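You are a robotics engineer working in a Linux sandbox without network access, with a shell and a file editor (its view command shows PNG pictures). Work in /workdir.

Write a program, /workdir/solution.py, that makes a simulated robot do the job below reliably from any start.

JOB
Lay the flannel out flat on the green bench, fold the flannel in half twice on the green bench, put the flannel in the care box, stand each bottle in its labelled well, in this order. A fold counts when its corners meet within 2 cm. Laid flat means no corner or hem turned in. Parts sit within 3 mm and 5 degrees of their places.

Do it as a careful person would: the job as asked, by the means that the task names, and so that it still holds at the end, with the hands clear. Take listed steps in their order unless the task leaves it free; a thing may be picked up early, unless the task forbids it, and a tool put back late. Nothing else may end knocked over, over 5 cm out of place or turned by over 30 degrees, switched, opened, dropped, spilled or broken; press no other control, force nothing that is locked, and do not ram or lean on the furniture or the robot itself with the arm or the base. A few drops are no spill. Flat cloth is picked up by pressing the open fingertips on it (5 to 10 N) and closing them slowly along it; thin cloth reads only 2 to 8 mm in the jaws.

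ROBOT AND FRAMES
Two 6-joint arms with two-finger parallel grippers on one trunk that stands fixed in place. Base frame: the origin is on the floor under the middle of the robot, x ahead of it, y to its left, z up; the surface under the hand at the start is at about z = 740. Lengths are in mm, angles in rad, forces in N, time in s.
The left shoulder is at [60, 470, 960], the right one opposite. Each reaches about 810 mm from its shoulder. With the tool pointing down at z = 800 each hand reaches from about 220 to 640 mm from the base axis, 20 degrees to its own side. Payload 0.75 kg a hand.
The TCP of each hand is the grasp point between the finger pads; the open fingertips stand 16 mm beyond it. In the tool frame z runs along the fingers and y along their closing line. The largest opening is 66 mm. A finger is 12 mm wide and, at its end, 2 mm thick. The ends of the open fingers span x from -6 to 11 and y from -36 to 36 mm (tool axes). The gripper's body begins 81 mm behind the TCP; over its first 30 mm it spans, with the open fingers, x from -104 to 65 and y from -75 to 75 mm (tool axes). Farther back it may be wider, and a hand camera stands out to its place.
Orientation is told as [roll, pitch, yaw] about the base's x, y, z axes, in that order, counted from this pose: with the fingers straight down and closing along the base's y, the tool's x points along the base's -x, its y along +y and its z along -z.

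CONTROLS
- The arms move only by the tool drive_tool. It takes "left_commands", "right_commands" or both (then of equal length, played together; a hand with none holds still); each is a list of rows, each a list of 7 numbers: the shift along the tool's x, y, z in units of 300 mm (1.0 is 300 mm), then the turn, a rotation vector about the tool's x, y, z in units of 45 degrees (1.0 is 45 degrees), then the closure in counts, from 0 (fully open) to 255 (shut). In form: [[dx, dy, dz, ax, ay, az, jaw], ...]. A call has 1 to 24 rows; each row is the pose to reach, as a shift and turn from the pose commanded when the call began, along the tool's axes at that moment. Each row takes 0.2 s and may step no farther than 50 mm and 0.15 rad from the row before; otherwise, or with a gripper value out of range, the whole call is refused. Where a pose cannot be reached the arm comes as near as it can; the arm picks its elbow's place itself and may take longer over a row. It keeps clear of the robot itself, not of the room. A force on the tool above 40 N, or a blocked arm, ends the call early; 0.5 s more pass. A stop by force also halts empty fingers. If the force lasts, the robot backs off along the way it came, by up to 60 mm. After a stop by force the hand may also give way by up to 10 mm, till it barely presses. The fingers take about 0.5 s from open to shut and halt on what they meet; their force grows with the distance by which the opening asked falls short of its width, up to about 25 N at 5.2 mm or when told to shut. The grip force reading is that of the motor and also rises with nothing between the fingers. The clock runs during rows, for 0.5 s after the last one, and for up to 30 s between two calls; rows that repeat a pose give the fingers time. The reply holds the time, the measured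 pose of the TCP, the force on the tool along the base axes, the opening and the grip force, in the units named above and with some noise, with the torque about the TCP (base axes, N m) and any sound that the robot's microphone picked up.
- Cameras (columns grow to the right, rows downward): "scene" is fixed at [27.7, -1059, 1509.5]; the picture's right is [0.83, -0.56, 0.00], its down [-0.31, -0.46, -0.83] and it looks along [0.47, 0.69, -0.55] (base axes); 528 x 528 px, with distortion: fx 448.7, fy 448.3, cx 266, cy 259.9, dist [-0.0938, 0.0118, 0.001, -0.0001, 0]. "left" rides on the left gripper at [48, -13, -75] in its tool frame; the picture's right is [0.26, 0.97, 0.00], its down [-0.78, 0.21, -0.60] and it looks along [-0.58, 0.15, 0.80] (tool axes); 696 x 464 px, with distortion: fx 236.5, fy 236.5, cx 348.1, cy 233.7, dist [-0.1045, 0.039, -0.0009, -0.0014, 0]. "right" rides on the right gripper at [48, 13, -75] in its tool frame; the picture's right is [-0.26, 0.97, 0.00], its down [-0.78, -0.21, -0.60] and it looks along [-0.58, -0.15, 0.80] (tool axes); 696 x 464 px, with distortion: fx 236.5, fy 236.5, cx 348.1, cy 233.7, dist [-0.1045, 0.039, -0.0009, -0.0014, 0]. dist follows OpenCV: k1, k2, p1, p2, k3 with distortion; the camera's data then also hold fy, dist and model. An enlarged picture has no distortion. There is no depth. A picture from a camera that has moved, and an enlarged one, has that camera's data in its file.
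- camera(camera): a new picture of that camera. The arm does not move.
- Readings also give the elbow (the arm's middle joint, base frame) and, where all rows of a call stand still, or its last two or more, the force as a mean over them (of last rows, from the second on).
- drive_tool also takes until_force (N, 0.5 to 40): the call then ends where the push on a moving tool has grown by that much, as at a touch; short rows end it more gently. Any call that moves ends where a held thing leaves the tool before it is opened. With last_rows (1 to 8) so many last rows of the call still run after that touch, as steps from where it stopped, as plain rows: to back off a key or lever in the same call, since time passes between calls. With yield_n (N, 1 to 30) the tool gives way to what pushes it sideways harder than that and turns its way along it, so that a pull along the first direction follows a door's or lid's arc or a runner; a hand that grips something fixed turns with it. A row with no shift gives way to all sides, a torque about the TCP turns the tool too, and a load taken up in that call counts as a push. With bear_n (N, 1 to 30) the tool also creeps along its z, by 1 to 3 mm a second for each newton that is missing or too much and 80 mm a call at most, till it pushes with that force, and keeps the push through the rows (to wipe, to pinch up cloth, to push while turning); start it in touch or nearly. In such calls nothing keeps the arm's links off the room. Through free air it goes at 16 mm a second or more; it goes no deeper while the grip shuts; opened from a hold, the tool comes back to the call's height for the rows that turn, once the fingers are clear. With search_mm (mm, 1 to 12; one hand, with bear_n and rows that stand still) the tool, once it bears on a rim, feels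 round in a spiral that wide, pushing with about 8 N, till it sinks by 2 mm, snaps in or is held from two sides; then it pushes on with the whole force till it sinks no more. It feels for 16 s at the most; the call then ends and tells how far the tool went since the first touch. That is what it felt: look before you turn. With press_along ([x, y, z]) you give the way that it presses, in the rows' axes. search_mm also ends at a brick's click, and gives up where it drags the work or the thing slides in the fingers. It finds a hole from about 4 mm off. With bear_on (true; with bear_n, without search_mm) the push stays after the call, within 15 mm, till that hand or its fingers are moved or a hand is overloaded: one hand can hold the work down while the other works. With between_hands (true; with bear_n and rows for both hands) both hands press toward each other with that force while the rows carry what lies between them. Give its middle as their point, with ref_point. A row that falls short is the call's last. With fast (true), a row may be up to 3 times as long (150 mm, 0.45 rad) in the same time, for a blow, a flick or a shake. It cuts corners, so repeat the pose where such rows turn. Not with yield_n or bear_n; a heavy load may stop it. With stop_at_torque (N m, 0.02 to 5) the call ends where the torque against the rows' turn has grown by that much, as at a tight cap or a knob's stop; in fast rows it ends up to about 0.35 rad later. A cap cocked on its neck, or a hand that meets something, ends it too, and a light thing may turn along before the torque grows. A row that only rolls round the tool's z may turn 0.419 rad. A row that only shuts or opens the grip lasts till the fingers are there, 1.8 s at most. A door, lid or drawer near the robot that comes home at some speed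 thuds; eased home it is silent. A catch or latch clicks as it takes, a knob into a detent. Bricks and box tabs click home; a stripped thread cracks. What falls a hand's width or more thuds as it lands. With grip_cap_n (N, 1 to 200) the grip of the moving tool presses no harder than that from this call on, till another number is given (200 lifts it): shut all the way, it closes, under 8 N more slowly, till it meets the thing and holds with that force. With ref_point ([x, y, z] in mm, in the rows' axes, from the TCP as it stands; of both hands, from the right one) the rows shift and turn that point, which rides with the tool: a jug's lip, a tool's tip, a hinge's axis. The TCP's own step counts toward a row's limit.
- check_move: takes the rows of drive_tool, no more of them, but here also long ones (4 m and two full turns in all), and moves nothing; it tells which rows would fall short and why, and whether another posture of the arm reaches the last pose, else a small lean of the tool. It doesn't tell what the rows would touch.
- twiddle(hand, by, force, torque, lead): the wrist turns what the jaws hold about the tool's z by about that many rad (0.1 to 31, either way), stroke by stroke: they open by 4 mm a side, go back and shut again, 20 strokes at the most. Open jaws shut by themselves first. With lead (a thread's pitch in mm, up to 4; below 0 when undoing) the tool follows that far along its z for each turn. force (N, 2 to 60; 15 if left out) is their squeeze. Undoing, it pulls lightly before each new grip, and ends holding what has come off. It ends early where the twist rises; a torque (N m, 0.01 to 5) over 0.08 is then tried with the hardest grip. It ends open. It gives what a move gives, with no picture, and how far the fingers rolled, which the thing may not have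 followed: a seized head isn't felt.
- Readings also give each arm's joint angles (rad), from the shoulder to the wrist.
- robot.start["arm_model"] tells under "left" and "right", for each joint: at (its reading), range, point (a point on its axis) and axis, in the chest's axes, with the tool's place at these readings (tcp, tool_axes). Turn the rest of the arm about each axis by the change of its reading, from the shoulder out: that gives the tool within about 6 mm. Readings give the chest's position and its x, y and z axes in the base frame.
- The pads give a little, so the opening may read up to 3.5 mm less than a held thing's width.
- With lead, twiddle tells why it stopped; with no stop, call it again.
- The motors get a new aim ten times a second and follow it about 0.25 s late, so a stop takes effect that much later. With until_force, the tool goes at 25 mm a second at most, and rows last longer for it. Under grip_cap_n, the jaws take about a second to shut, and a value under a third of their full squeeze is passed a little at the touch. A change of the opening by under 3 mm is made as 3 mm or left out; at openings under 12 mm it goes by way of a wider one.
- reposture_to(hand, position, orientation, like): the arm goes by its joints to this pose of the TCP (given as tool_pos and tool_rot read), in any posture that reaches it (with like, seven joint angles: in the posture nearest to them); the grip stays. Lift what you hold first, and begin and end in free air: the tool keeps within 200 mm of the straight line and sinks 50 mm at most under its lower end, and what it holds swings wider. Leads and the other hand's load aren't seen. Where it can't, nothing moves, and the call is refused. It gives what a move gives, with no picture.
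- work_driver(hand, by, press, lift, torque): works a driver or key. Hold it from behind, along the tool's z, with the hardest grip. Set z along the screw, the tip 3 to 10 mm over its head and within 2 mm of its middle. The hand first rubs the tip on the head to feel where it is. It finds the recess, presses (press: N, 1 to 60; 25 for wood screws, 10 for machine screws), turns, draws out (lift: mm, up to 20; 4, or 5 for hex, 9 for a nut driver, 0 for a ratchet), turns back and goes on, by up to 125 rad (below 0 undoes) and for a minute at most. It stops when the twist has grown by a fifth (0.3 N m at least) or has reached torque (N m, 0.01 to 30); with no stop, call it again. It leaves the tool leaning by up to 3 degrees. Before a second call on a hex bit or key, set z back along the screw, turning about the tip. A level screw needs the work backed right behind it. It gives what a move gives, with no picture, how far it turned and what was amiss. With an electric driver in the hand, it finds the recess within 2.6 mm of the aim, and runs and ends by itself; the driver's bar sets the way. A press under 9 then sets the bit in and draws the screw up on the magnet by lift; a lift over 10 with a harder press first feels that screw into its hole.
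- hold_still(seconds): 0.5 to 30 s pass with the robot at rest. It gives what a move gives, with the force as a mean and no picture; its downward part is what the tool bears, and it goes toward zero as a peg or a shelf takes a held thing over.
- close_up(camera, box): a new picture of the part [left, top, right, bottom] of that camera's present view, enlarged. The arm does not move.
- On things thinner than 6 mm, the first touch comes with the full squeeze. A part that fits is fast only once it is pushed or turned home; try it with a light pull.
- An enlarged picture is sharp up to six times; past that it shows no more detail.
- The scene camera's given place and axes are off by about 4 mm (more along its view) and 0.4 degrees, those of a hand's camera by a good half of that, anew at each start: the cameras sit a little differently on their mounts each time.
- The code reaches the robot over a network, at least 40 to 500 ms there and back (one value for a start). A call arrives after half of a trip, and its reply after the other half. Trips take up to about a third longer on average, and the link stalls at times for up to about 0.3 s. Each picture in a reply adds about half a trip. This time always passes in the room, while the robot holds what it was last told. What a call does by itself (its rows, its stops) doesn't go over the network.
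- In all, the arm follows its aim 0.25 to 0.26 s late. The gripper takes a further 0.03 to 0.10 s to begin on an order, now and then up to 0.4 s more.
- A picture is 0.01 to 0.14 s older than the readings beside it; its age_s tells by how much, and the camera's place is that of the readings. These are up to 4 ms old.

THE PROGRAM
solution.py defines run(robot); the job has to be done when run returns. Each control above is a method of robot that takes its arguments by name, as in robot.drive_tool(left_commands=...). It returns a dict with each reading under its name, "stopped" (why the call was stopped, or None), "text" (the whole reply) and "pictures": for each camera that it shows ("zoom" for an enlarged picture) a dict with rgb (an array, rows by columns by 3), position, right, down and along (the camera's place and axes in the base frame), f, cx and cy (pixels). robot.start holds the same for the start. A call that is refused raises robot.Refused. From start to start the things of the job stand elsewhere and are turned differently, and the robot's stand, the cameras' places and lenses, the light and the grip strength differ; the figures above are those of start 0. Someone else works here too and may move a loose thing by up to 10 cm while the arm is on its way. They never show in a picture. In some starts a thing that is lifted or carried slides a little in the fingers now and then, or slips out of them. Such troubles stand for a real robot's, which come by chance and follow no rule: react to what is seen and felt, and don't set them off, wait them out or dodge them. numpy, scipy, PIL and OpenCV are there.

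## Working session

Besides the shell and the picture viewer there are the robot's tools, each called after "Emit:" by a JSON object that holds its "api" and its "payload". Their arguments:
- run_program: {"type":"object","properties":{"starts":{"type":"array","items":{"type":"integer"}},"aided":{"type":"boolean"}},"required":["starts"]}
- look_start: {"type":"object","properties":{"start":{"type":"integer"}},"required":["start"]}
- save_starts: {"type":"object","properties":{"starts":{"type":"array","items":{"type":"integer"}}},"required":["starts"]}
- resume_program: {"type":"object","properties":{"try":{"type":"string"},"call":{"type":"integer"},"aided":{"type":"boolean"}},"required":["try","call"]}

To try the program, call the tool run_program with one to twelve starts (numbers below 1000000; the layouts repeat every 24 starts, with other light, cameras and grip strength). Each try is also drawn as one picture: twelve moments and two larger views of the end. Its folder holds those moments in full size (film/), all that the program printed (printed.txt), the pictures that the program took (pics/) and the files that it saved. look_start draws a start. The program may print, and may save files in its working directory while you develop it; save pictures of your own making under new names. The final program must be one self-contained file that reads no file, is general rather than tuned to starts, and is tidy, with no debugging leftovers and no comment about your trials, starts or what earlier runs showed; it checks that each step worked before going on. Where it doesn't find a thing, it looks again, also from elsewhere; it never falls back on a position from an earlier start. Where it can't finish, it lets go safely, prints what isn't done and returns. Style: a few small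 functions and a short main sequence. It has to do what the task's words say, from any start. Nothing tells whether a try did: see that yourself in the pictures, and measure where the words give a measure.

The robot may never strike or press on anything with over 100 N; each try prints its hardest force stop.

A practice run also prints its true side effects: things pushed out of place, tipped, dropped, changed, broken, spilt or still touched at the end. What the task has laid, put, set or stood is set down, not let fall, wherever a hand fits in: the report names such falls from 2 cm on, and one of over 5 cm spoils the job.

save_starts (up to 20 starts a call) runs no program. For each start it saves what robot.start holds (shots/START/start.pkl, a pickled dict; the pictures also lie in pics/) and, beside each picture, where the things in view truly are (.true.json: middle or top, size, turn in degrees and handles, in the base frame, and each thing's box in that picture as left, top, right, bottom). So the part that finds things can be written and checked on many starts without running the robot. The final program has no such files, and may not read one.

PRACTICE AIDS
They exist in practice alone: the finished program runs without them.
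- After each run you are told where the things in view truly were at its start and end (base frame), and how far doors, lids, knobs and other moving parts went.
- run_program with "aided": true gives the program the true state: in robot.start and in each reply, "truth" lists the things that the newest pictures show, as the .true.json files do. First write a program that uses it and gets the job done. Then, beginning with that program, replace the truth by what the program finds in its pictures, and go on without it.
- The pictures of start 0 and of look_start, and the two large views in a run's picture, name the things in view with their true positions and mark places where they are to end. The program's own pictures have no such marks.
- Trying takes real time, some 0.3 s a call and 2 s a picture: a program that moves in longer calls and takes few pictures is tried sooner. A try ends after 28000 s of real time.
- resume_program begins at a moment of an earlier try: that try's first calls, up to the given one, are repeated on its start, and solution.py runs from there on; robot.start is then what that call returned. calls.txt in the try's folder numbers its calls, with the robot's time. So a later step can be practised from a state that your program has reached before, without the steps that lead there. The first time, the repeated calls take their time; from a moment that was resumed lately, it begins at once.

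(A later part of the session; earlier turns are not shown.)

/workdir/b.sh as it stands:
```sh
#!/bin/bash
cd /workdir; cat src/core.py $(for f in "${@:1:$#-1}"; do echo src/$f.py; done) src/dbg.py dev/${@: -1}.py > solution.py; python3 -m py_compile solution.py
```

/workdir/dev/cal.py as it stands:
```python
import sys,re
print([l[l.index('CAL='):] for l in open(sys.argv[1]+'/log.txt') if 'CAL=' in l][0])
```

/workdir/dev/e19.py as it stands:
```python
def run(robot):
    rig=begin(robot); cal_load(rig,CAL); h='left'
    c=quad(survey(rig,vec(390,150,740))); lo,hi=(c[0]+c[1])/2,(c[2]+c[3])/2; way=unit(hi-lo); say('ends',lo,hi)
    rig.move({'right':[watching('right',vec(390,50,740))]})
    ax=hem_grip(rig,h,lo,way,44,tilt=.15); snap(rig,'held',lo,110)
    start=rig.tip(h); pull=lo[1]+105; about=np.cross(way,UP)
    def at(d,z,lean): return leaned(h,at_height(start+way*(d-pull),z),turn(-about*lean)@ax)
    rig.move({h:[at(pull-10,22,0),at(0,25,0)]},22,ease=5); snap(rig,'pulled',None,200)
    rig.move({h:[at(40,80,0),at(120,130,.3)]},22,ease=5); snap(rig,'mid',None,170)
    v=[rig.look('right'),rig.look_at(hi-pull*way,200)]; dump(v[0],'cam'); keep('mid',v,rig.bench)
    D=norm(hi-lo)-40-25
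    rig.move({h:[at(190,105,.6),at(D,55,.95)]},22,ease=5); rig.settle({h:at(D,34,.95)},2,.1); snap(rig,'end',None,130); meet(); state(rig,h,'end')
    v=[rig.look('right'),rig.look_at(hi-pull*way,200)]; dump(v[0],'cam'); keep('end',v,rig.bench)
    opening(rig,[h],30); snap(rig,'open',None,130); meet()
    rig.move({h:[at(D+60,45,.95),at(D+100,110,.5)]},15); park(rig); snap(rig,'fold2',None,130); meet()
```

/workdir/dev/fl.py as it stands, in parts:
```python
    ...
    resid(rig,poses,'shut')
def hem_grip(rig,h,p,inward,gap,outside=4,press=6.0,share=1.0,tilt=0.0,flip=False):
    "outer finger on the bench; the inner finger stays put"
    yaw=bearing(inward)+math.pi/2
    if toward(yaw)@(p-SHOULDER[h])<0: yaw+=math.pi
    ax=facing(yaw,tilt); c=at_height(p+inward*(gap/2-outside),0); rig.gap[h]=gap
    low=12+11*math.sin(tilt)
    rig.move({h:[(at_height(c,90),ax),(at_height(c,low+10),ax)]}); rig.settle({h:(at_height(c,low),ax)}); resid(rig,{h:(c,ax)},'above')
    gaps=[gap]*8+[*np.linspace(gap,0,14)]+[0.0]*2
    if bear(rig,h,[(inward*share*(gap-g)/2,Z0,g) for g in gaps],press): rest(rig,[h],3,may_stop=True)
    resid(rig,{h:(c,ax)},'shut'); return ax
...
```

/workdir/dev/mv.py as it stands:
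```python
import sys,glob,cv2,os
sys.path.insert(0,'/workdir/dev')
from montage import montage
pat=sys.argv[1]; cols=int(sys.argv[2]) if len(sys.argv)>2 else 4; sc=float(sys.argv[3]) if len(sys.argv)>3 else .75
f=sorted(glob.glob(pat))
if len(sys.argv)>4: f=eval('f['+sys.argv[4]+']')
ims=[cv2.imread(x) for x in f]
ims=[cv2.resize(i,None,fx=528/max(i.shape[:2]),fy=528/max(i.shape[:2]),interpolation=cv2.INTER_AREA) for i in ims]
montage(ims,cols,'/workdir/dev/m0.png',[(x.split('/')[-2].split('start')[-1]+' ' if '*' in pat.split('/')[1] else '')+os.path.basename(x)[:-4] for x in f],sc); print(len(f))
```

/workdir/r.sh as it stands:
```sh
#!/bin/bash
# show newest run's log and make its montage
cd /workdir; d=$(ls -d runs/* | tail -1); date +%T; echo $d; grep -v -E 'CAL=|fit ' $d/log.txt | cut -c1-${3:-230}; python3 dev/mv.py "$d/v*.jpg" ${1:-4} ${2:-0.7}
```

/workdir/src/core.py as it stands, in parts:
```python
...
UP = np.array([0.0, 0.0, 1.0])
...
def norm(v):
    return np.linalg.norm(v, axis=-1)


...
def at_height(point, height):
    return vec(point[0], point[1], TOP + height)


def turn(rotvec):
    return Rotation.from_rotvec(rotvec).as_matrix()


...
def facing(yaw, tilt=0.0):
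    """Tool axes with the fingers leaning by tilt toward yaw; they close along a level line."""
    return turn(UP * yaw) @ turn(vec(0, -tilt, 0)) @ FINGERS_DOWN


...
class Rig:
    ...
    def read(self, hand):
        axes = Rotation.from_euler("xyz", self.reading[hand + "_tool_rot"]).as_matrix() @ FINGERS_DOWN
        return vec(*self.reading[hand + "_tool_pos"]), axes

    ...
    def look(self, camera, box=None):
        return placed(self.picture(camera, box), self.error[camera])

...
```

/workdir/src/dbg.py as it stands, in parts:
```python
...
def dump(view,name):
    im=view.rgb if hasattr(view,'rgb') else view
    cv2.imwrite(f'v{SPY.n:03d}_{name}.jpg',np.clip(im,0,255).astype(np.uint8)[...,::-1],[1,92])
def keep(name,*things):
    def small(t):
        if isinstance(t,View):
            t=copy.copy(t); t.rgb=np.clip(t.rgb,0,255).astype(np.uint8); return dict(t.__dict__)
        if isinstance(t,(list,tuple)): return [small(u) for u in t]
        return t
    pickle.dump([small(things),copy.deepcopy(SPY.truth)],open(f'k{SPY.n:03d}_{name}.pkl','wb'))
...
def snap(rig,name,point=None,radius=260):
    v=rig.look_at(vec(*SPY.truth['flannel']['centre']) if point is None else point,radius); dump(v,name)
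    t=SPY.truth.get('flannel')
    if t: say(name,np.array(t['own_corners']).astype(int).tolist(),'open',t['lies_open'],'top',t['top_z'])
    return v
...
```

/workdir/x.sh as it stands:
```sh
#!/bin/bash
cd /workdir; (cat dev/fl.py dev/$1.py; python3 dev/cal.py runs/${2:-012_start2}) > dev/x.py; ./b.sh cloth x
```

```bash
cd /workdir; ./r.sh 4 0.7; tail -12 $(ls -d runs/* | tail -1)/calls.txt | tr '\n' ';'
```

```text
13:13:32
runs/031_start2
[5 t=445 r=7] ends [378.5 -98.  740. ] [386.6 214.5 740. ] [312.5 212.1 740. ]
[8 t=452 r=12] above [('r', [-0.6, 0.9, 18.3], 0.4, [1.0, 2.2, 4.0], 44.1)]
[9 t=458 r=30] shut [('r', [6.7, 3.1, 9.3], 1.9, [-2.4, -8.9, 9.5], 2.1)]
[10 t=458 r=32] held [[446, 223, 741], [442, 218, 748], [445, -89, 742], [445, -87, 741]] open 0.47 top 772.0
[13 t=462 r=41] up50 [[440, 225, 741], [436, 218, 749], [445, -89, 742], [446, -87, 741]] open 0.47 top 777.0
[16 t=464 r=50] up80 [[435, 236, 741], [416, 230, 745], [436, -81, 742], [437, -79, 741]] open 0.42 top 835.0
[19 t=467 r=57] up110 [[393, 247, 741], [381, 240, 757], [431, -63, 742], [431, -62, 741]] open 0.38 top 863.0
7
278 458.4 s drive_tool;279 458.7 s close_up;280 460.1 s drive_tool;281 461.5 s drive_tool;282 461.8 s close_up;283 462.3 s camera;284 464.4 s drive_tool;285 464.7 s close_up;286 465.2 s camera;287 466.8 s drive_tool;288 467.1 s close_up;289 467.6 s camera;
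```

View /workdir/dev/m0.png

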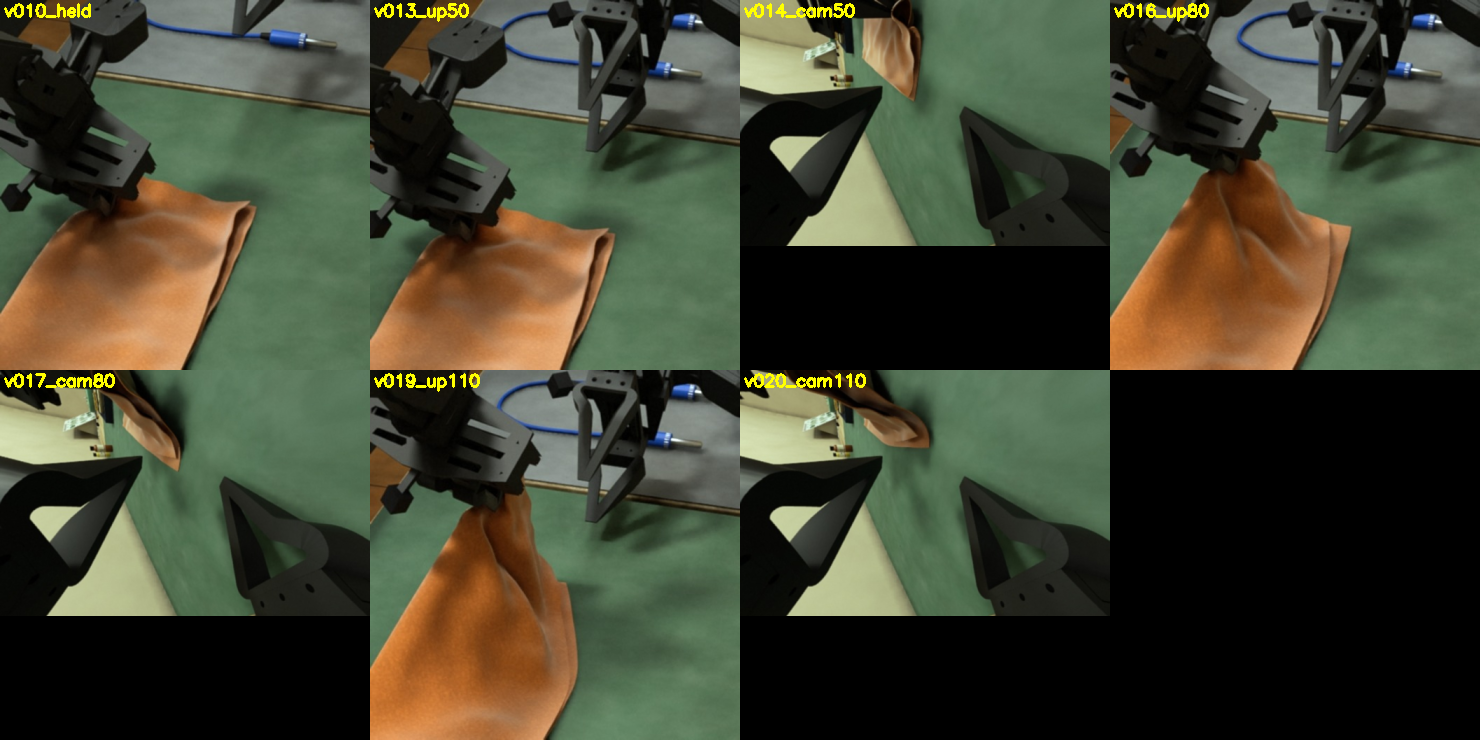

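```bash
cd /workdir; python3 - <<'E'
s=open('dev/fl.py').read()
s=s.replace("share=1.0,tilt=0.0,flip=False):","share=1.0,tilt=0.0,roll=0.0):").replace("ax=facing(yaw,tilt); c=at_height(p+inward","ax=turn(np.cross(inward,UP)*roll)@facing(yaw,tilt); c=at_height(p+inward")
open('dev/fl.py','w').write(s)
s=open('dev/e19.py').read()
s=s.replace("ax=hem_grip(rig,h,lo,way,44,tilt=.15); snap(rig,'held',lo,110)","ax=hem_grip(rig,h,lo,way,40,outside=8,tilt=.15,roll=.11,share=1.2); snap(rig,'held',lo,110); dump(rig.look(h),'cam')")
s=s.replace("D=norm(hi-lo)-40-25","D=norm(hi-lo)-32-32").replace(".95",'1.05')
s='\n'.join(l for l in s.split('\n') if 'keep(' not in l)
open('dev/e23.py','w').write(s)
E
./x.sh e23
```

```text
(no output)
```

Emit:
{"api": "resume_program", "payload": {"try": "027_start2", "call": 268, "aided": true}}

```text
start 2: the program ran to its end; ended at 483 s after 27 calls; force stops 0; side effects: none; picture: runs/032_start2/film.png
truly, at the start (base frame, mm): flannel middle [394.0, 102.0, 763.0], its own corners [[455.0, 103.0, 741.0], [478.0, 40.0, 763.0], [357.0, 38.0, 741.0], [364.0, 232.0, 741.0]], 24% lying open; green bench top [498.0, -130.0, 740.0], turned -90.0 degrees; care box top [368.0, -394.0, 744.0], turned -90.0 degrees; polish bottle middle [616.0, -368.0, 791.0], turned 53.0 degrees; oil bottle middle [696.0, -484.0, 785.0], turned -8.0 degrees; care box middle [368.0, -420.0, 756.0], turned -90.0 degrees
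truly, at the end (base frame, mm): flannel middle [379.0, 127.0, 747.0], its own corners [[418.0, 235.0, 741.0], [431.0, 223.0, 747.0], [423.0, 206.0, 760.0], [458.0, 54.0, 741.0]], 31% lying open; green bench top [498.0, -130.0, 740.0], turned -90.0 degrees; care box top [368.0, -394.0, 744.0], turned -90.0 degrees; polish bottle middle [616.0, -368.0, 791.0], turned 53.0 degrees; oil bottle middle [696.0, -484.0, 785.0], turned -8.0 degrees; blue plug middle [416.0, 540.0, 747.0], turned -90.0 degrees; care box middle [368.0, -420.0, 756.0], turned -90.0 degrees; blue lead middle [299.0, 600.0, 743.0]; blue plug middle [416.0, 660.0, 747.0], turned -90.0 degrees; white plug middle [410.0, 709.0, 746.0], turned -90.0 degrees
```

```bash
cd /workdir; ./r.sh 4 0.6
```

```text
13:17:13
runs/032_start2
[5 t=440 r=4] ends [384.6  -5.4 740. ] [375.5 311.3 740. ]
[8 t=447 r=7] above [('l', [0.8, 0.6, 12.6], 0.3, [2.1, -3.2, 3.4], 39.9)]
[9 t=453 r=17] shut [('l', [-3.0, 13.6, 3.2], 2.1, [8.1, -15.0, 10.0], 2.4)]
[10 t=453 r=19] held [[439, 305, 741], [445, 291, 756], [436, 1, 741], [441, 5, 741]] open 0.47 top 765.0
[13 t=457 r=31] pulled [[418, 235, 741], [426, 221, 756], [446, -78, 758], [452, -68, 741]] open 0.47 top 768.0
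[15 t=461 r=44] mid [[418, 235, 741], [427, 221, 756], [438, 52, 866], [463, -6, 743]] open 0.37 top 875.0
[22 t=470 r=74] end [[418, 235, 741], [430, 223, 750], [419, 209, 759], [460, 56, 741]] open 0.31 top 794.0
[22 t=470 r=74] corner distances [ 19.  20.  32. 159. 170. 184.]
[22 t=470 r=74] end left tip [377.2 173.9 774.1] tilt 54 gap 1.8 F [-0.9, 0.6, -7.3]
[24 t=477 r=98] open [[418, 235, 741], [430, 223, 749], [420, 204, 761], [459, 56, 741]] open 0.31 top 783.0
[24 t=477 r=98] corner distances [ 19.  25.  37. 154. 170. 184.]
[27 t=483 r=108] fold2 [[418, 235, 741], [431, 223, 747], [423, 206, 760], [458, 54, 741]] open 0.31 top 771.0
[27 t=483 r=108] corner distances [ 19.  23.  35. 157. 171. 185.]
7
```

View /workdir/dev/m0.png

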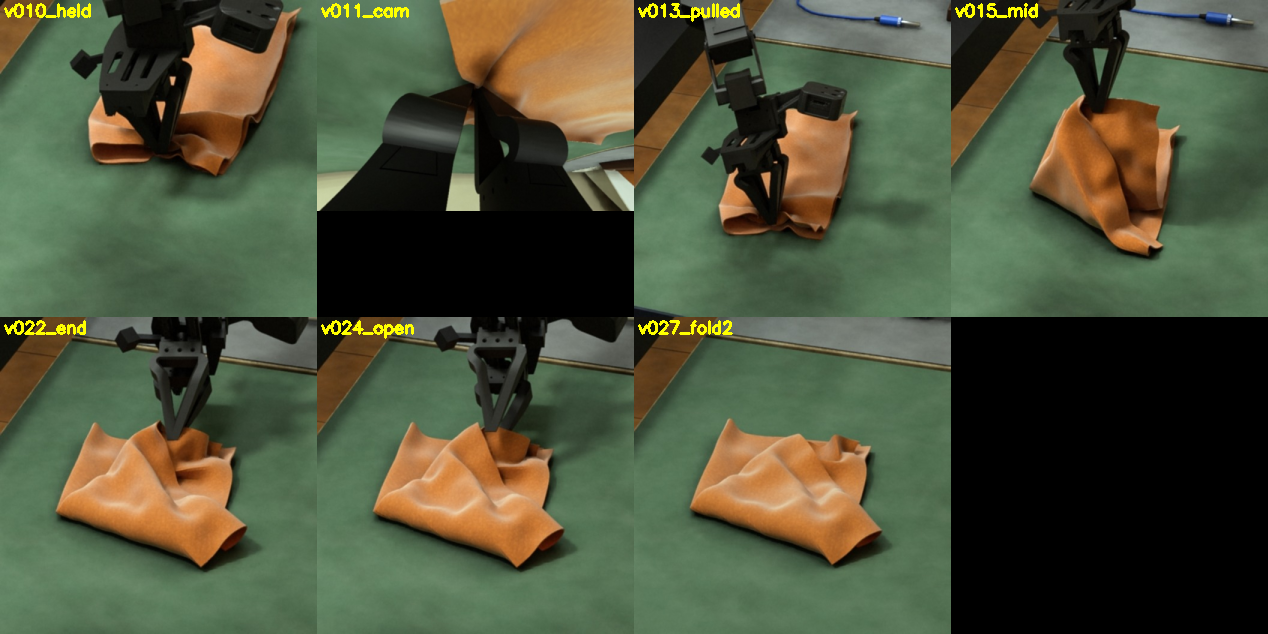

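```bash
cd /workdir; ls; ls dev src runs; cat src/core.py
```

```text
__pycache__
b.sh
dev
pics
r.sh
runs
shots
solution.py
src
start0
x.sh
dev:
a1.py
a10.py
a11.py
a2.py
a3.py
a4.py
a5.py
a6.py
a7.py
a8.py
a9.py
cal.pkl
cal.py
e1.py
e10.py
e11.py
e12.py
e13.py
e14.py
e15.py
e16.py
e17.py
e18.py
e19.py
e2.py
e20.py
e21.py
e22.py
e23.py
e3.py
e4.py
e5.py
e6.py
e7.py
e8.py
e9.py
fl.py
kin.py
lib.py
lib2.py
m0.png
m1.png
montage.py
mv.py
off.py
t1.py
t2.py
t3.py
t4.py
tab.py
x.py

runs:
003_start0
004_start22
004_start46
005_start22
006_start0
006_start1
006_start12
006_start16
006_start18
006_start9
007_start0
007_start14
007_start18
007_start4
007_start8
007_start9
008_start0
008_start14
008_start19
008_start2
008_start4
008_start9
009_start2
010_start0
010_start12
010_start14
010_start19
010_start2
010_start4
010_start5
010_start9
011_start12
011_start2
012_start0
012_start12
012_start14
012_start2
012_start4
012_start9
013_start2
014_start2
015_start2
016_start2
017_start2
018_start2
019_start2
020_start2
021_start2
022_start2
023_start2
024_start2
025_start2
026_start2
027_start2
028_start2
029_start2
030_start2
031_start2
032_start2

src:
cloth.py
core.py
dbg.py
"""Lay the flannel flat, fold it twice, put it in the care box and stand the bottles in their wells."""
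import copy
import math

import cv2
import numpy as np
from scipy.optimize import least_squares
from scipy.spatial.transform import Rotation

# The robot (mm, rad).
HANDS = ("left", "right")
SIDE = {"left": 1, "right": -1}
SHOULDER = {hand: np.array([60.0, 470.0 * SIDE[hand], 960.0]) for hand in HANDS}
UPPER_ARM, FOREARM, HAND_LENGTH, TIP, OPEN = 305.9, 300.0, 199.7, 16.0, 66.0
WRIST_REACH = 572.0
HAND_BALLS = np.array([[0, 0, -22, 22], [0, 0, -65, 40], [0, 48, -120, 36], [0, -48, -120, 36], [48, 0, -100, 22],
                       [-50, 0, -135, 36], [-100, 0, -125, 38], [0, 0, -165, 42]], float)
FINGERS_DOWN = np.diag([-1.0, 1.0, -1.0])
UP = np.array([0.0, 0.0, 1.0])

# The things (mm); places on the box count from the middle of its compartment.
TOP = 740.0
BENCH_HALF = np.array([297.0, 547.0])
BENCH_COLOUR = np.array([85.0, 115.0, 85.0])
BOX_CORNERS = np.array([[108.0, 109, 0], [-108, 109, 0], [-108, -161, 0], [108, -161, 0]])
BOX_HEIGHT = 32.0
CLOTH = 300.0


class Trouble(Exception):
    """A step has not worked."""


# ---------------------------------------------------------------- geometry

def vec(*parts):
    return np.array(parts, float)


def norm(v):
    return np.linalg.norm(v, axis=-1)


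def unit(v):
    return v / np.maximum(norm(v), 1e-9)[..., None]


def at_height(point, height):
    return vec(point[0], point[1], TOP + height)


def turn(rotvec):
    return Rotation.from_rotvec(rotvec).as_matrix()


def turn_between(old, new):
    return Rotation.from_matrix(new @ old.T).as_rotvec()


def bearing(v):
    return math.atan2(v[1], v[0])


def toward(angle):
    return vec(math.cos(angle), math.sin(angle), 0)


def facing(yaw, tilt=0.0):
    """Tool axes with the fingers leaning by tilt toward yaw; they close along a level line."""
    return turn(UP * yaw) @ turn(vec(0, -tilt, 0)) @ FINGERS_DOWN


def reaches(hand, tip, axes):
    return norm(tip - (HAND_LENGTH + TIP) * axes[:, 2] - SHOULDER[hand]) <= WRIST_REACH


def reaching(hand, tip, spin=0.0, tilt=0.0):
    """A pose with the fingertips at tip, leaning no more than the arm's length asks for."""
    yaw = bearing(tip - SHOULDER[hand]) + spin
    while not reaches(hand, tip, facing(yaw, tilt)) and tilt < 1.5:
        tilt += 0.02
    return tip, facing(yaw, tilt)


def joint_lines(hand, tcp, axes):
    """Direction of, and a point on, each joint's axis with the tool at this pose."""
    shoulder, wrist = SHOULDER[hand], tcp - HAND_LENGTH * axes[:, 2]
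    ahead = toward(bearing(wrist - shoulder))
    across = np.cross(UP, ahead)
    span = min(norm(wrist - shoulder), UPPER_ARM + FOREARM - 1)
    rise = math.atan2((wrist - shoulder)[2], (wrist - shoulder) @ ahead)
    rise += math.acos((UPPER_ARM ** 2 + span ** 2 - FOREARM ** 2) / (2 * UPPER_ARM * span))
    elbow = shoulder + UPPER_ARM * (ahead * math.cos(rise) + UP * math.sin(rise))
    forearm = unit(wrist - elbow)
    bend = unit(np.cross(forearm, axes[:, 2]))
    bend *= 1 if bend @ across >= 0 else -1
    return (np.array([UP, across, across, forearm, bend, axes[:, 2]]),
            np.array([shoulder, shoulder, elbow, wrist, wrist, wrist]))


def balls(hand, tip, axes):
    """Middles and radii of balls that cover the hand and the forearm."""
    elbow, wrist = joint_lines(hand, tip - TIP * axes[:, 2], axes)[1][2:4]
    return (np.vstack([tip + HAND_BALLS[:, :3] @ axes.T, np.linspace(wrist, elbow, 5)]),
            np.r_[HAND_BALLS[:, 3], [42] * 5])


def room_between(one, other):
    return (norm(one[0][:, None] - other[0]) - one[1][:, None] - other[1]).min()


def true_pose(lines, tcp, axes, error):
    """Where the tool is, given its read pose and the offsets of the joints (0-5) and stand (6-11)."""
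    directions, points = lines
    turns = turn(np.vstack([error[9:12], directions * error[:6, None]]))
    for rotation, point in zip(turns[::-1], [*points[::-1], points[0]]):
        tcp, axes = point + rotation @ (tcp - point), rotation @ axes
    return tcp + error[6:9], axes


# ---------------------------------------------------------------- pictures

class View:
    """A picture, with its colours scaled to the bench's green, and its camera."""

    def __init__(self, picture, gain):
        self.position = vec(*picture["position"])
        self.axes = np.array([picture["right"], picture["down"], picture["along"]], float)
        self.focal = vec(picture["f"], picture.get("fy", picture["f"]))
        self.centre = vec(picture["cx"], picture["cy"])
        self.dist = vec(*picture.get("dist", [0] * 5))
        rgb = cv2.GaussianBlur(picture["rgb"].astype(np.float32), (0, 0), 0.7)
        green = (rgb[..., 1] > 1.08 * np.maximum(rgb[..., 0], rgb[..., 2])) & (rgb[..., 1] > 35)
        self.gain = BENCH_COLOUR / np.median(rgb[green], 0) if green.mean() > 0.03 else gain
        self.rgb = rgb * self.gain.astype(np.float32)

    def moved(self, rotation, position):
        view = copy.copy(self)
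        view.axes, view.position = self.axes @ rotation.T, position
        return view

    def project(self, points):
        local = (points - self.position) @ self.axes.T
        depth = np.maximum(local[..., 2], 1e-3)
        x, y = local[..., 0] / depth, local[..., 1] / depth
        k1, k2, p1, p2, k3 = self.dist
        r2 = np.minimum(x * x + y * y, 6)
        radial = 1 + r2 * (k1 + r2 * (k2 + r2 * k3))
        bent = np.stack([x * radial + 2 * p1 * x * y + p2 * (r2 + 2 * x * x),
                         y * radial + 2 * p2 * x * y + p1 * (r2 + 2 * y * y)], -1)
        return np.clip(self.centre + self.focal * bent, -1e4, 1e4)

    def rays(self, pixels):
        bent = ((pixels - self.centre) / self.focal).reshape(-1, 1, 2)
        flat = cv2.undistortPointsIter(bent, np.eye(3), self.dist, None, None, (3, 30, 1e-7))
        return unit(np.c_[flat[:, 0], np.ones(len(flat))] @ self.axes)

    def colours(self, pixels):
        """Colours at a 2-D array of pixels; black outside the picture."""
        return cv2.remap(self.rgb, pixels.astype(np.float32), None, cv2.INTER_LINEAR)

    def from_above(self, points):
        return self.colours(self.project(points))


def is_green(rgb):
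    return (rgb[..., 1] > 1.15 * np.maximum(rgb[..., 0], rgb[..., 2])) & (rgb[..., 1] > 22)


def is_blue(rgb):
    return (rgb[..., 2] > 1.12 * rgb[..., 0]) & (rgb[..., 2] > 0.95 * rgb[..., 1]) & (rgb[..., 2] > 12)


def is_warm(rgb):
    return (rgb[..., 0] > 0.92 * rgb[..., 1]) & (rgb[..., 0] > 1.15 * rgb[..., 2]) & (rgb[..., 1] > 30)


def is_orange(rgb):
    return (rgb[..., 0] > 1.25 * rgb[..., 1]) & (rgb[..., 0] > 1.6 * rgb[..., 2]) & (rgb[..., 0] > 30)


def grid(middle, half, step, height=0.0):
    """Points of a level plane, as rows along x and columns along y."""
    xs, ys = (np.arange(-h, h + step / 2, step) for h in np.broadcast_to(half, 2))
    return np.stack(np.meshgrid(middle[0] + xs, middle[1] + ys, [TOP + height], indexing="ij"), -1)[:, :, 0]


# ---------------------------------------------------------------- the robot

class Rig:
    """The robot and what is known of its errors. A pose is the fingertips' place and the tool's axes."""

    def __init__(self, robot):
        self.robot, self.reading = robot, robot.start
        self.gap = {hand: OPEN if robot.start[hand + "_finger_gap"] > 12 else 0.0 for hand in HANDS}
        self.error = {"left": np.zeros(18), "right": np.zeros(18), "scene": np.zeros(6)}
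        self.gain = {camera: np.ones(3) for camera in self.error}
        self.scene = self.picture("scene")
        self.bench = self.box = None

    def read(self, hand):
        axes = Rotation.from_euler("xyz", self.reading[hand + "_tool_rot"]).as_matrix() @ FINGERS_DOWN
        return vec(*self.reading[hand + "_tool_pos"]), axes

    def corrected(self, hand, tcp, axes):
        tcp, axes = true_pose(joint_lines(hand, tcp, axes), tcp, axes, self.error[hand])
        return tcp + TIP * axes[:, 2], axes

    def pose(self, hand):
        return self.corrected(hand, *self.read(hand))

    def tip(self, hand):
        return self.pose(hand)[0]

    def as_read(self, hand, tip, axes):
        """The reading at which the fingertips truly have this pose."""
        tcp, read_axes = tip - TIP * axes[:, 2], axes
        for _ in range(3):
            got_tip, got_axes = self.corrected(hand, tcp, read_axes)
            tcp, read_axes = tcp + tip - got_tip, axes @ got_axes.T @ read_axes
        return tcp, read_axes

    def drive(self, shifts, may_stop=False, **options):
        """One call. shifts: for each hand, rows of (shift, turn, gap) in the base's axes."""
        commands = {}
        for hand, rows in shifts.items():
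            axes = self.read(hand)[1]
            commands[hand + "_commands"] = [
                np.r_[shift @ axes / 300, rotvec @ axes / (math.pi / 4), 255 * (1 - gap / OPEN)].tolist()
                for shift, rotvec, gap in rows]
            self.gap[hand] = rows[-1][2]
        try:
            self.reading = self.robot.drive_tool(**commands, **options)
        except self.robot.Refused as refusal:
            raise Trouble(f"a move was refused: {refusal}") from None
        if self.reading["stopped"] and not may_stop:
            raise Trouble(self.reading["stopped"])
        return self.reading["stopped"]

    def move(self, paths, step=42.0, ease=1, **options):
        """Takes each hand through its list of poses, the hands keeping in step.

        Speed changes are spread over ease rows; five rows keep a hanging cloth from swinging."""
        poses = {hand: [self.read(hand)] for hand in paths}
        for k in range(max(map(len, paths.values()))):
            legs = {}
            for hand, path in paths.items():
                (tcp, axes), goal = poses[hand][-1], self.as_read(hand, *path[min(k, len(path) - 1)])
                legs[hand] = tcp, axes, goal[0] - tcp, turn_between(axes, goal[1])
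            count = max(math.ceil(max(norm(leg[2]) / step, norm(leg[3]) / 0.12, 1)) for leg in legs.values())
            for hand, (tcp, axes, shift, rotvec) in legs.items():
                poses[hand] += [(tcp + shift * f, turn(rotvec * f) @ axes) for f in np.arange(1, count + 1) / count]
        total = len(poses[hand]) - 1
        size = math.ceil(total / math.ceil(total / (25 - ease)))
        for first in range(0, total, size):
            shifts = {}
            for hand, path in poses.items():
                tcp, axes = path[first]
                rows = np.array([np.r_[p - tcp, turn_between(axes, a)] for p, a in path[first:first + size + 1]])
                rows = np.pad(rows, ((ease - 1, ease - 1), (0, 0)), "edge")
                rows = [rows[k:k + ease].mean(0) for k in range(1, len(rows) - ease + 1)]
                shifts[hand] = [(row[:3], row[3:], self.gap[hand]) for row in rows]
            if self.drive(shifts, **options):
                return True
        return False

    def settle(self, goals, within=1.5, angle=0.012):
        """Brings the hands to these poses, making up for the sag and friction of the joints."""
        for _ in range(5):
            off = {hand: [goal] for hand, goal in goals.items()
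                   if norm(goal[0] - self.tip(hand)) > within or norm(turn_between(self.pose(hand)[1], goal[1])) > angle}
            if not off:
                break
            self.move(off)

    def grip(self, hands, gap):
        self.drive({hand: [(np.zeros(3), np.zeros(3), gap)] * 2 for hand in hands})

    def picture(self, camera, box=None):
        if box is None:
            picture = self.robot.camera(camera=camera)["pictures"][camera]
        else:
            picture = self.robot.close_up(camera=camera, box=[int(b) for b in box])["pictures"]["zoom"]
        view = View(picture, self.gain[camera])
        view.camera, self.gain[camera] = camera, view.gain
        if camera in HANDS:
            view.tool = self.read(camera)
            view.lines = joint_lines(camera, *view.tool)
        return view

    def look(self, camera, box=None):
        return placed(self.picture(camera, box), self.error[camera])

    def enlarged(self, point, radius):
        """The scene camera's picture of a ball, without corrections."""
        half = np.clip(radius * self.scene.focal[0] / norm(point - self.scene.position), 44, 260)
        middle = np.clip(self.scene.project(point), half, np.array(self.scene.rgb.shape[1::-1]) - 1 - half)
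        return self.picture("scene", [*(middle - half), *(middle + half)])

    def look_at(self, point, radius):
        return placed(self.enlarged(point, radius), self.error["scene"])


def placed(view, error):
    """The view with its camera where it truly is; a hand's error ends with that of its camera's mount."""
    if view.camera == "scene":
        return view.moved(turn(error[:3]), view.position + error[3:6])
    tcp, axes = view.tool
    true_tcp, true_axes = true_pose(view.lines, tcp, axes, error)
    return view.moved(true_axes @ turn(error[15:18]) @ axes.T,
                      true_tcp + true_axes @ ((view.position - tcp) @ axes + error[12:15]))


# ---------------------------------------------------------------- the bench, the box and the calibration

def on_box(box, points):
    """Base-frame places of points given on the box, whose place is (x, y, yaw)."""
    return at_height(box, 0) + points @ turn(UP * box[2]).T


def borders(bench, box, eye):
    """Points along the borders of the green as seen from eye, the way to the green, and which are the box's."""
    points, normals, of_box = [], [], []
    signs = np.array([[1, 1], [1, -1], [-1, -1], [-1, 1]])
    for corners, boxed in ((np.c_[bench + signs * BENCH_HALF, [TOP] * 4], False), (on_box(box, BOX_CORNERS), True)):
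        for a, b in zip(corners, np.roll(corners, -1, 0)):
            normal = unit(np.cross(b - a, UP))
            line = a + np.outer(np.linspace(0.05, 0.95, 16 if boxed else 36), b - a)
            points.append(line + UP * BOX_HEIGHT * (boxed and (eye - a) @ normal < 0))
            normals += [normal] * len(line)
            of_box += [boxed] * len(line)
    return np.vstack(points), np.array(normals), np.array(of_box)


def find_borders(view, points, normals, of_box, window):
    """Looks across each expected border for the step into green: its pixel, its normal, whether it shows."""
    pixels = view.project(points)
    along = unit(view.project(points + np.cross(normals, UP)) - pixels)
    across = np.c_[along[:, 1], -along[:, 0]]
    across *= np.sign(((view.project(points + normals) - pixels) * across).sum(1))[:, None]
    steps = np.arange(-window - 3, window + 3.1, 0.5)
    rgb = view.colours(pixels[:, None] + across[:, None] * steps[:, None])
    greenness = np.maximum(rgb[..., 1] - np.maximum(rgb[..., 0], rgb[..., 2]), -12)
    slope = greenness[:, 7:-5] - greenness[:, 5:-7]
    other = np.where(of_box[:, None], is_blue(rgb), is_warm(rgb))
    likely = is_green(rgb)[:, 11:-1] & (other[:, 1:-11] | other[:, 3:-9])
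    slope_at = slope * cv2.dilate(likely.astype(np.uint8), np.ones((1, 7)))
    best = np.clip(slope_at.argmax(1), 1, slope.shape[1] - 2)
    before, peak, after = (slope[np.arange(len(best)), best + k] for k in (-1, 0, 1))
    fraction = np.clip(0.5 * (before - after) / (before - 2 * peak + after - 1e-6), -1, 1)
    shows = (slope_at.max(1) > 4) & (best == slope_at.argmax(1)) & ((points - view.position) @ view.axes[2] > 30)
    shows &= (pixels > 8).all(1) & (pixels < np.array(view.rgb.shape[1::-1]) - 8).all(1)
    return pixels + across * (steps[best + 6] + 0.5 * fraction)[:, None], across, shows


def fit_borders(views, model, guess, spread, windows):
    """Finds the values at which model(view, values) = (placed view, border points...) fits the pictures."""
    values = guess
    for window in windows:
        seen = []
        for view in views:
            camera, outline = model(view, values)
            seen.append(find_borders(camera, *outline, window))

        def misfit(trial):
            parts = []
            for view, (pixels, across, shows) in zip(views, seen):
                camera, outline = model(view, trial)
                parts.append(((camera.project(outline[0][shows]) - pixels[shows]) * across[shows]).sum(1))
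            return np.concatenate([*parts, (trial - guess) / spread * max(window / 4, 2)])

        fit = least_squares(misfit, values, x_scale=spread, loss="soft_l1", f_scale=window / 6, max_nfev=6)
        values = fit.x
    rest = np.abs(fit.fun[:-len(guess)])
    return values, np.median(rest) if len(rest) > 25 else np.inf


def best_place(points, score, size):
    """The middle of the rectangle of this size (in cells) that holds the greatest score."""
    total = cv2.boxFilter(score.astype(np.float32), -1, (size[1], size[0]), borderType=cv2.BORDER_CONSTANT)
    return points[np.unravel_index(total.argmax(), total.shape)], total.max()


def rough_box(view, bench):
    points = grid(bench, BENCH_HALF, 4, BOX_HEIGHT / 2)
    rgb = view.from_above(points)
    place, share = best_place(points, 1.0 * (is_blue(rgb) & (rgb[..., 2] > 1.25 * rgb[..., 0])) - is_green(rgb), (54, 54))
    if share < 0.15:
        raise Trouble("the care box is not to be seen")
    return vec(place[0], place[1], 0)


def find_bench(rig):
    """Finds the bench and the box, and with them where the scene camera truly is."""
    view = rig.picture("scene")
    points = grid(vec(550, 0), (500, 1000), 4)
    rgb = view.from_above(points)
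    place, share = best_place(points, 1.0 * is_green(rgb) - (is_warm(rgb) & (rgb[..., 1] > 70)), (148, 273))
    if share < 0.25:
        raise Trouble("the green bench is not to be seen")
    views = [rig.enlarged(place + vec(0, y, 0), 400) for y in (-290, 290)]

    def model(view, values):
        return placed(view, values), borders(values[6:8], values[8:], view.position)

    guess = np.r_[np.zeros(6), place[:2], rough_box(view, place)]
    spread = vec(*[0.007] * 3, *[4] * 3, *[30] * 4, 0.1)
    values, rest = fit_borders(views, model, guess, spread, (20, 12, 6, 4, 3))
    if rest > 0.8:
        raise Trouble("the borders of the bench do not fit the picture")
    rig.error["scene"], rig.bench, rig.box = values[:6], values[6:8], values[8:]


def parked(rig, hand):
    """A drawn-back pose in which the arm hides least of the bench from the scene camera."""
    eye = rig.scene.position
    sights = unit(grid(vec(480, -70), (220, 450), 55).reshape(-1, 3) - eye)
    poses = [(SHOULDER[hand] + 250 * toward(-SIDE[hand] * yaw) + vec(0, 0, 60), facing(-SIDE[hand] * yaw, 0.2))
             for yaw in (0.0, 0.5, -0.5, 1.0, -1.0, -1.4)]

    def hidden(pose):
        wrist = joint_lines(hand, *pose)[1][3]
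        parts = np.linspace(wrist, pose[0], 4) - eye
        return (norm(np.cross(sights[:, None], parts)).min(1) < 110).sum()

    return min(poses, key=hidden)


def park(rig, hands=HANDS):
    """Lifts the hands clear of the things on the bench and draws them back."""
    paths = {}
    for hand in hands:
        tip, axes = rig.pose(hand)
        paths[hand] = [(tip + max(TOP + 150 - tip[2], 0) * unit(UP - 0.5 * axes[:, 2]), axes), parked(rig, hand)]
    rig.move(paths)


def calibrate(rig, hand):
    """Shows the hand's camera the bench from several postures and works out the arm's errors."""
    views = []
    for yaw, reach, height, tilt, spin in ((0.1, 300, 330, 0.1, 0.0), (0.2, 400, 240, 0.0, 1.4),
                                           (0.55, 420, 170, 0.1, 0.9), (0.8, 620, 210, 0.65, 0.0),
                                           (0.8, 430, 190, 0.1, -0.7), (0.5, 380, 280, 0.0, -1.4),
                                           (0.3, 560, 200, 0.5, -0.3), (0.7, 270, 340, 0.7, 0.0)):
        tip = at_height(SHOULDER[hand] + reach * toward(-SIDE[hand] * yaw), height)
        rig.move({hand: [reaching(hand, tip, -SIDE[hand] * spin, tilt)]})
        rig.grip([hand], OPEN)
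        views.append(rig.picture(hand))
    park(rig, [hand])
    outlines = {id(view): borders(rig.bench, rig.box, view.position) for view in views}
    spread = np.repeat([0.04, 0.05, 6, 0.005, 2.5, 0.005], 3)
    rig.error[hand], rest = fit_borders(views, lambda view, values: (placed(view, values), outlines[id(view)]),
                                        np.zeros(18), spread, (30, 18, 10, 6, 4, 3))
    if rest > 0.8:
        raise Trouble(f"the {hand} hand's pictures do not fit the bench")
```

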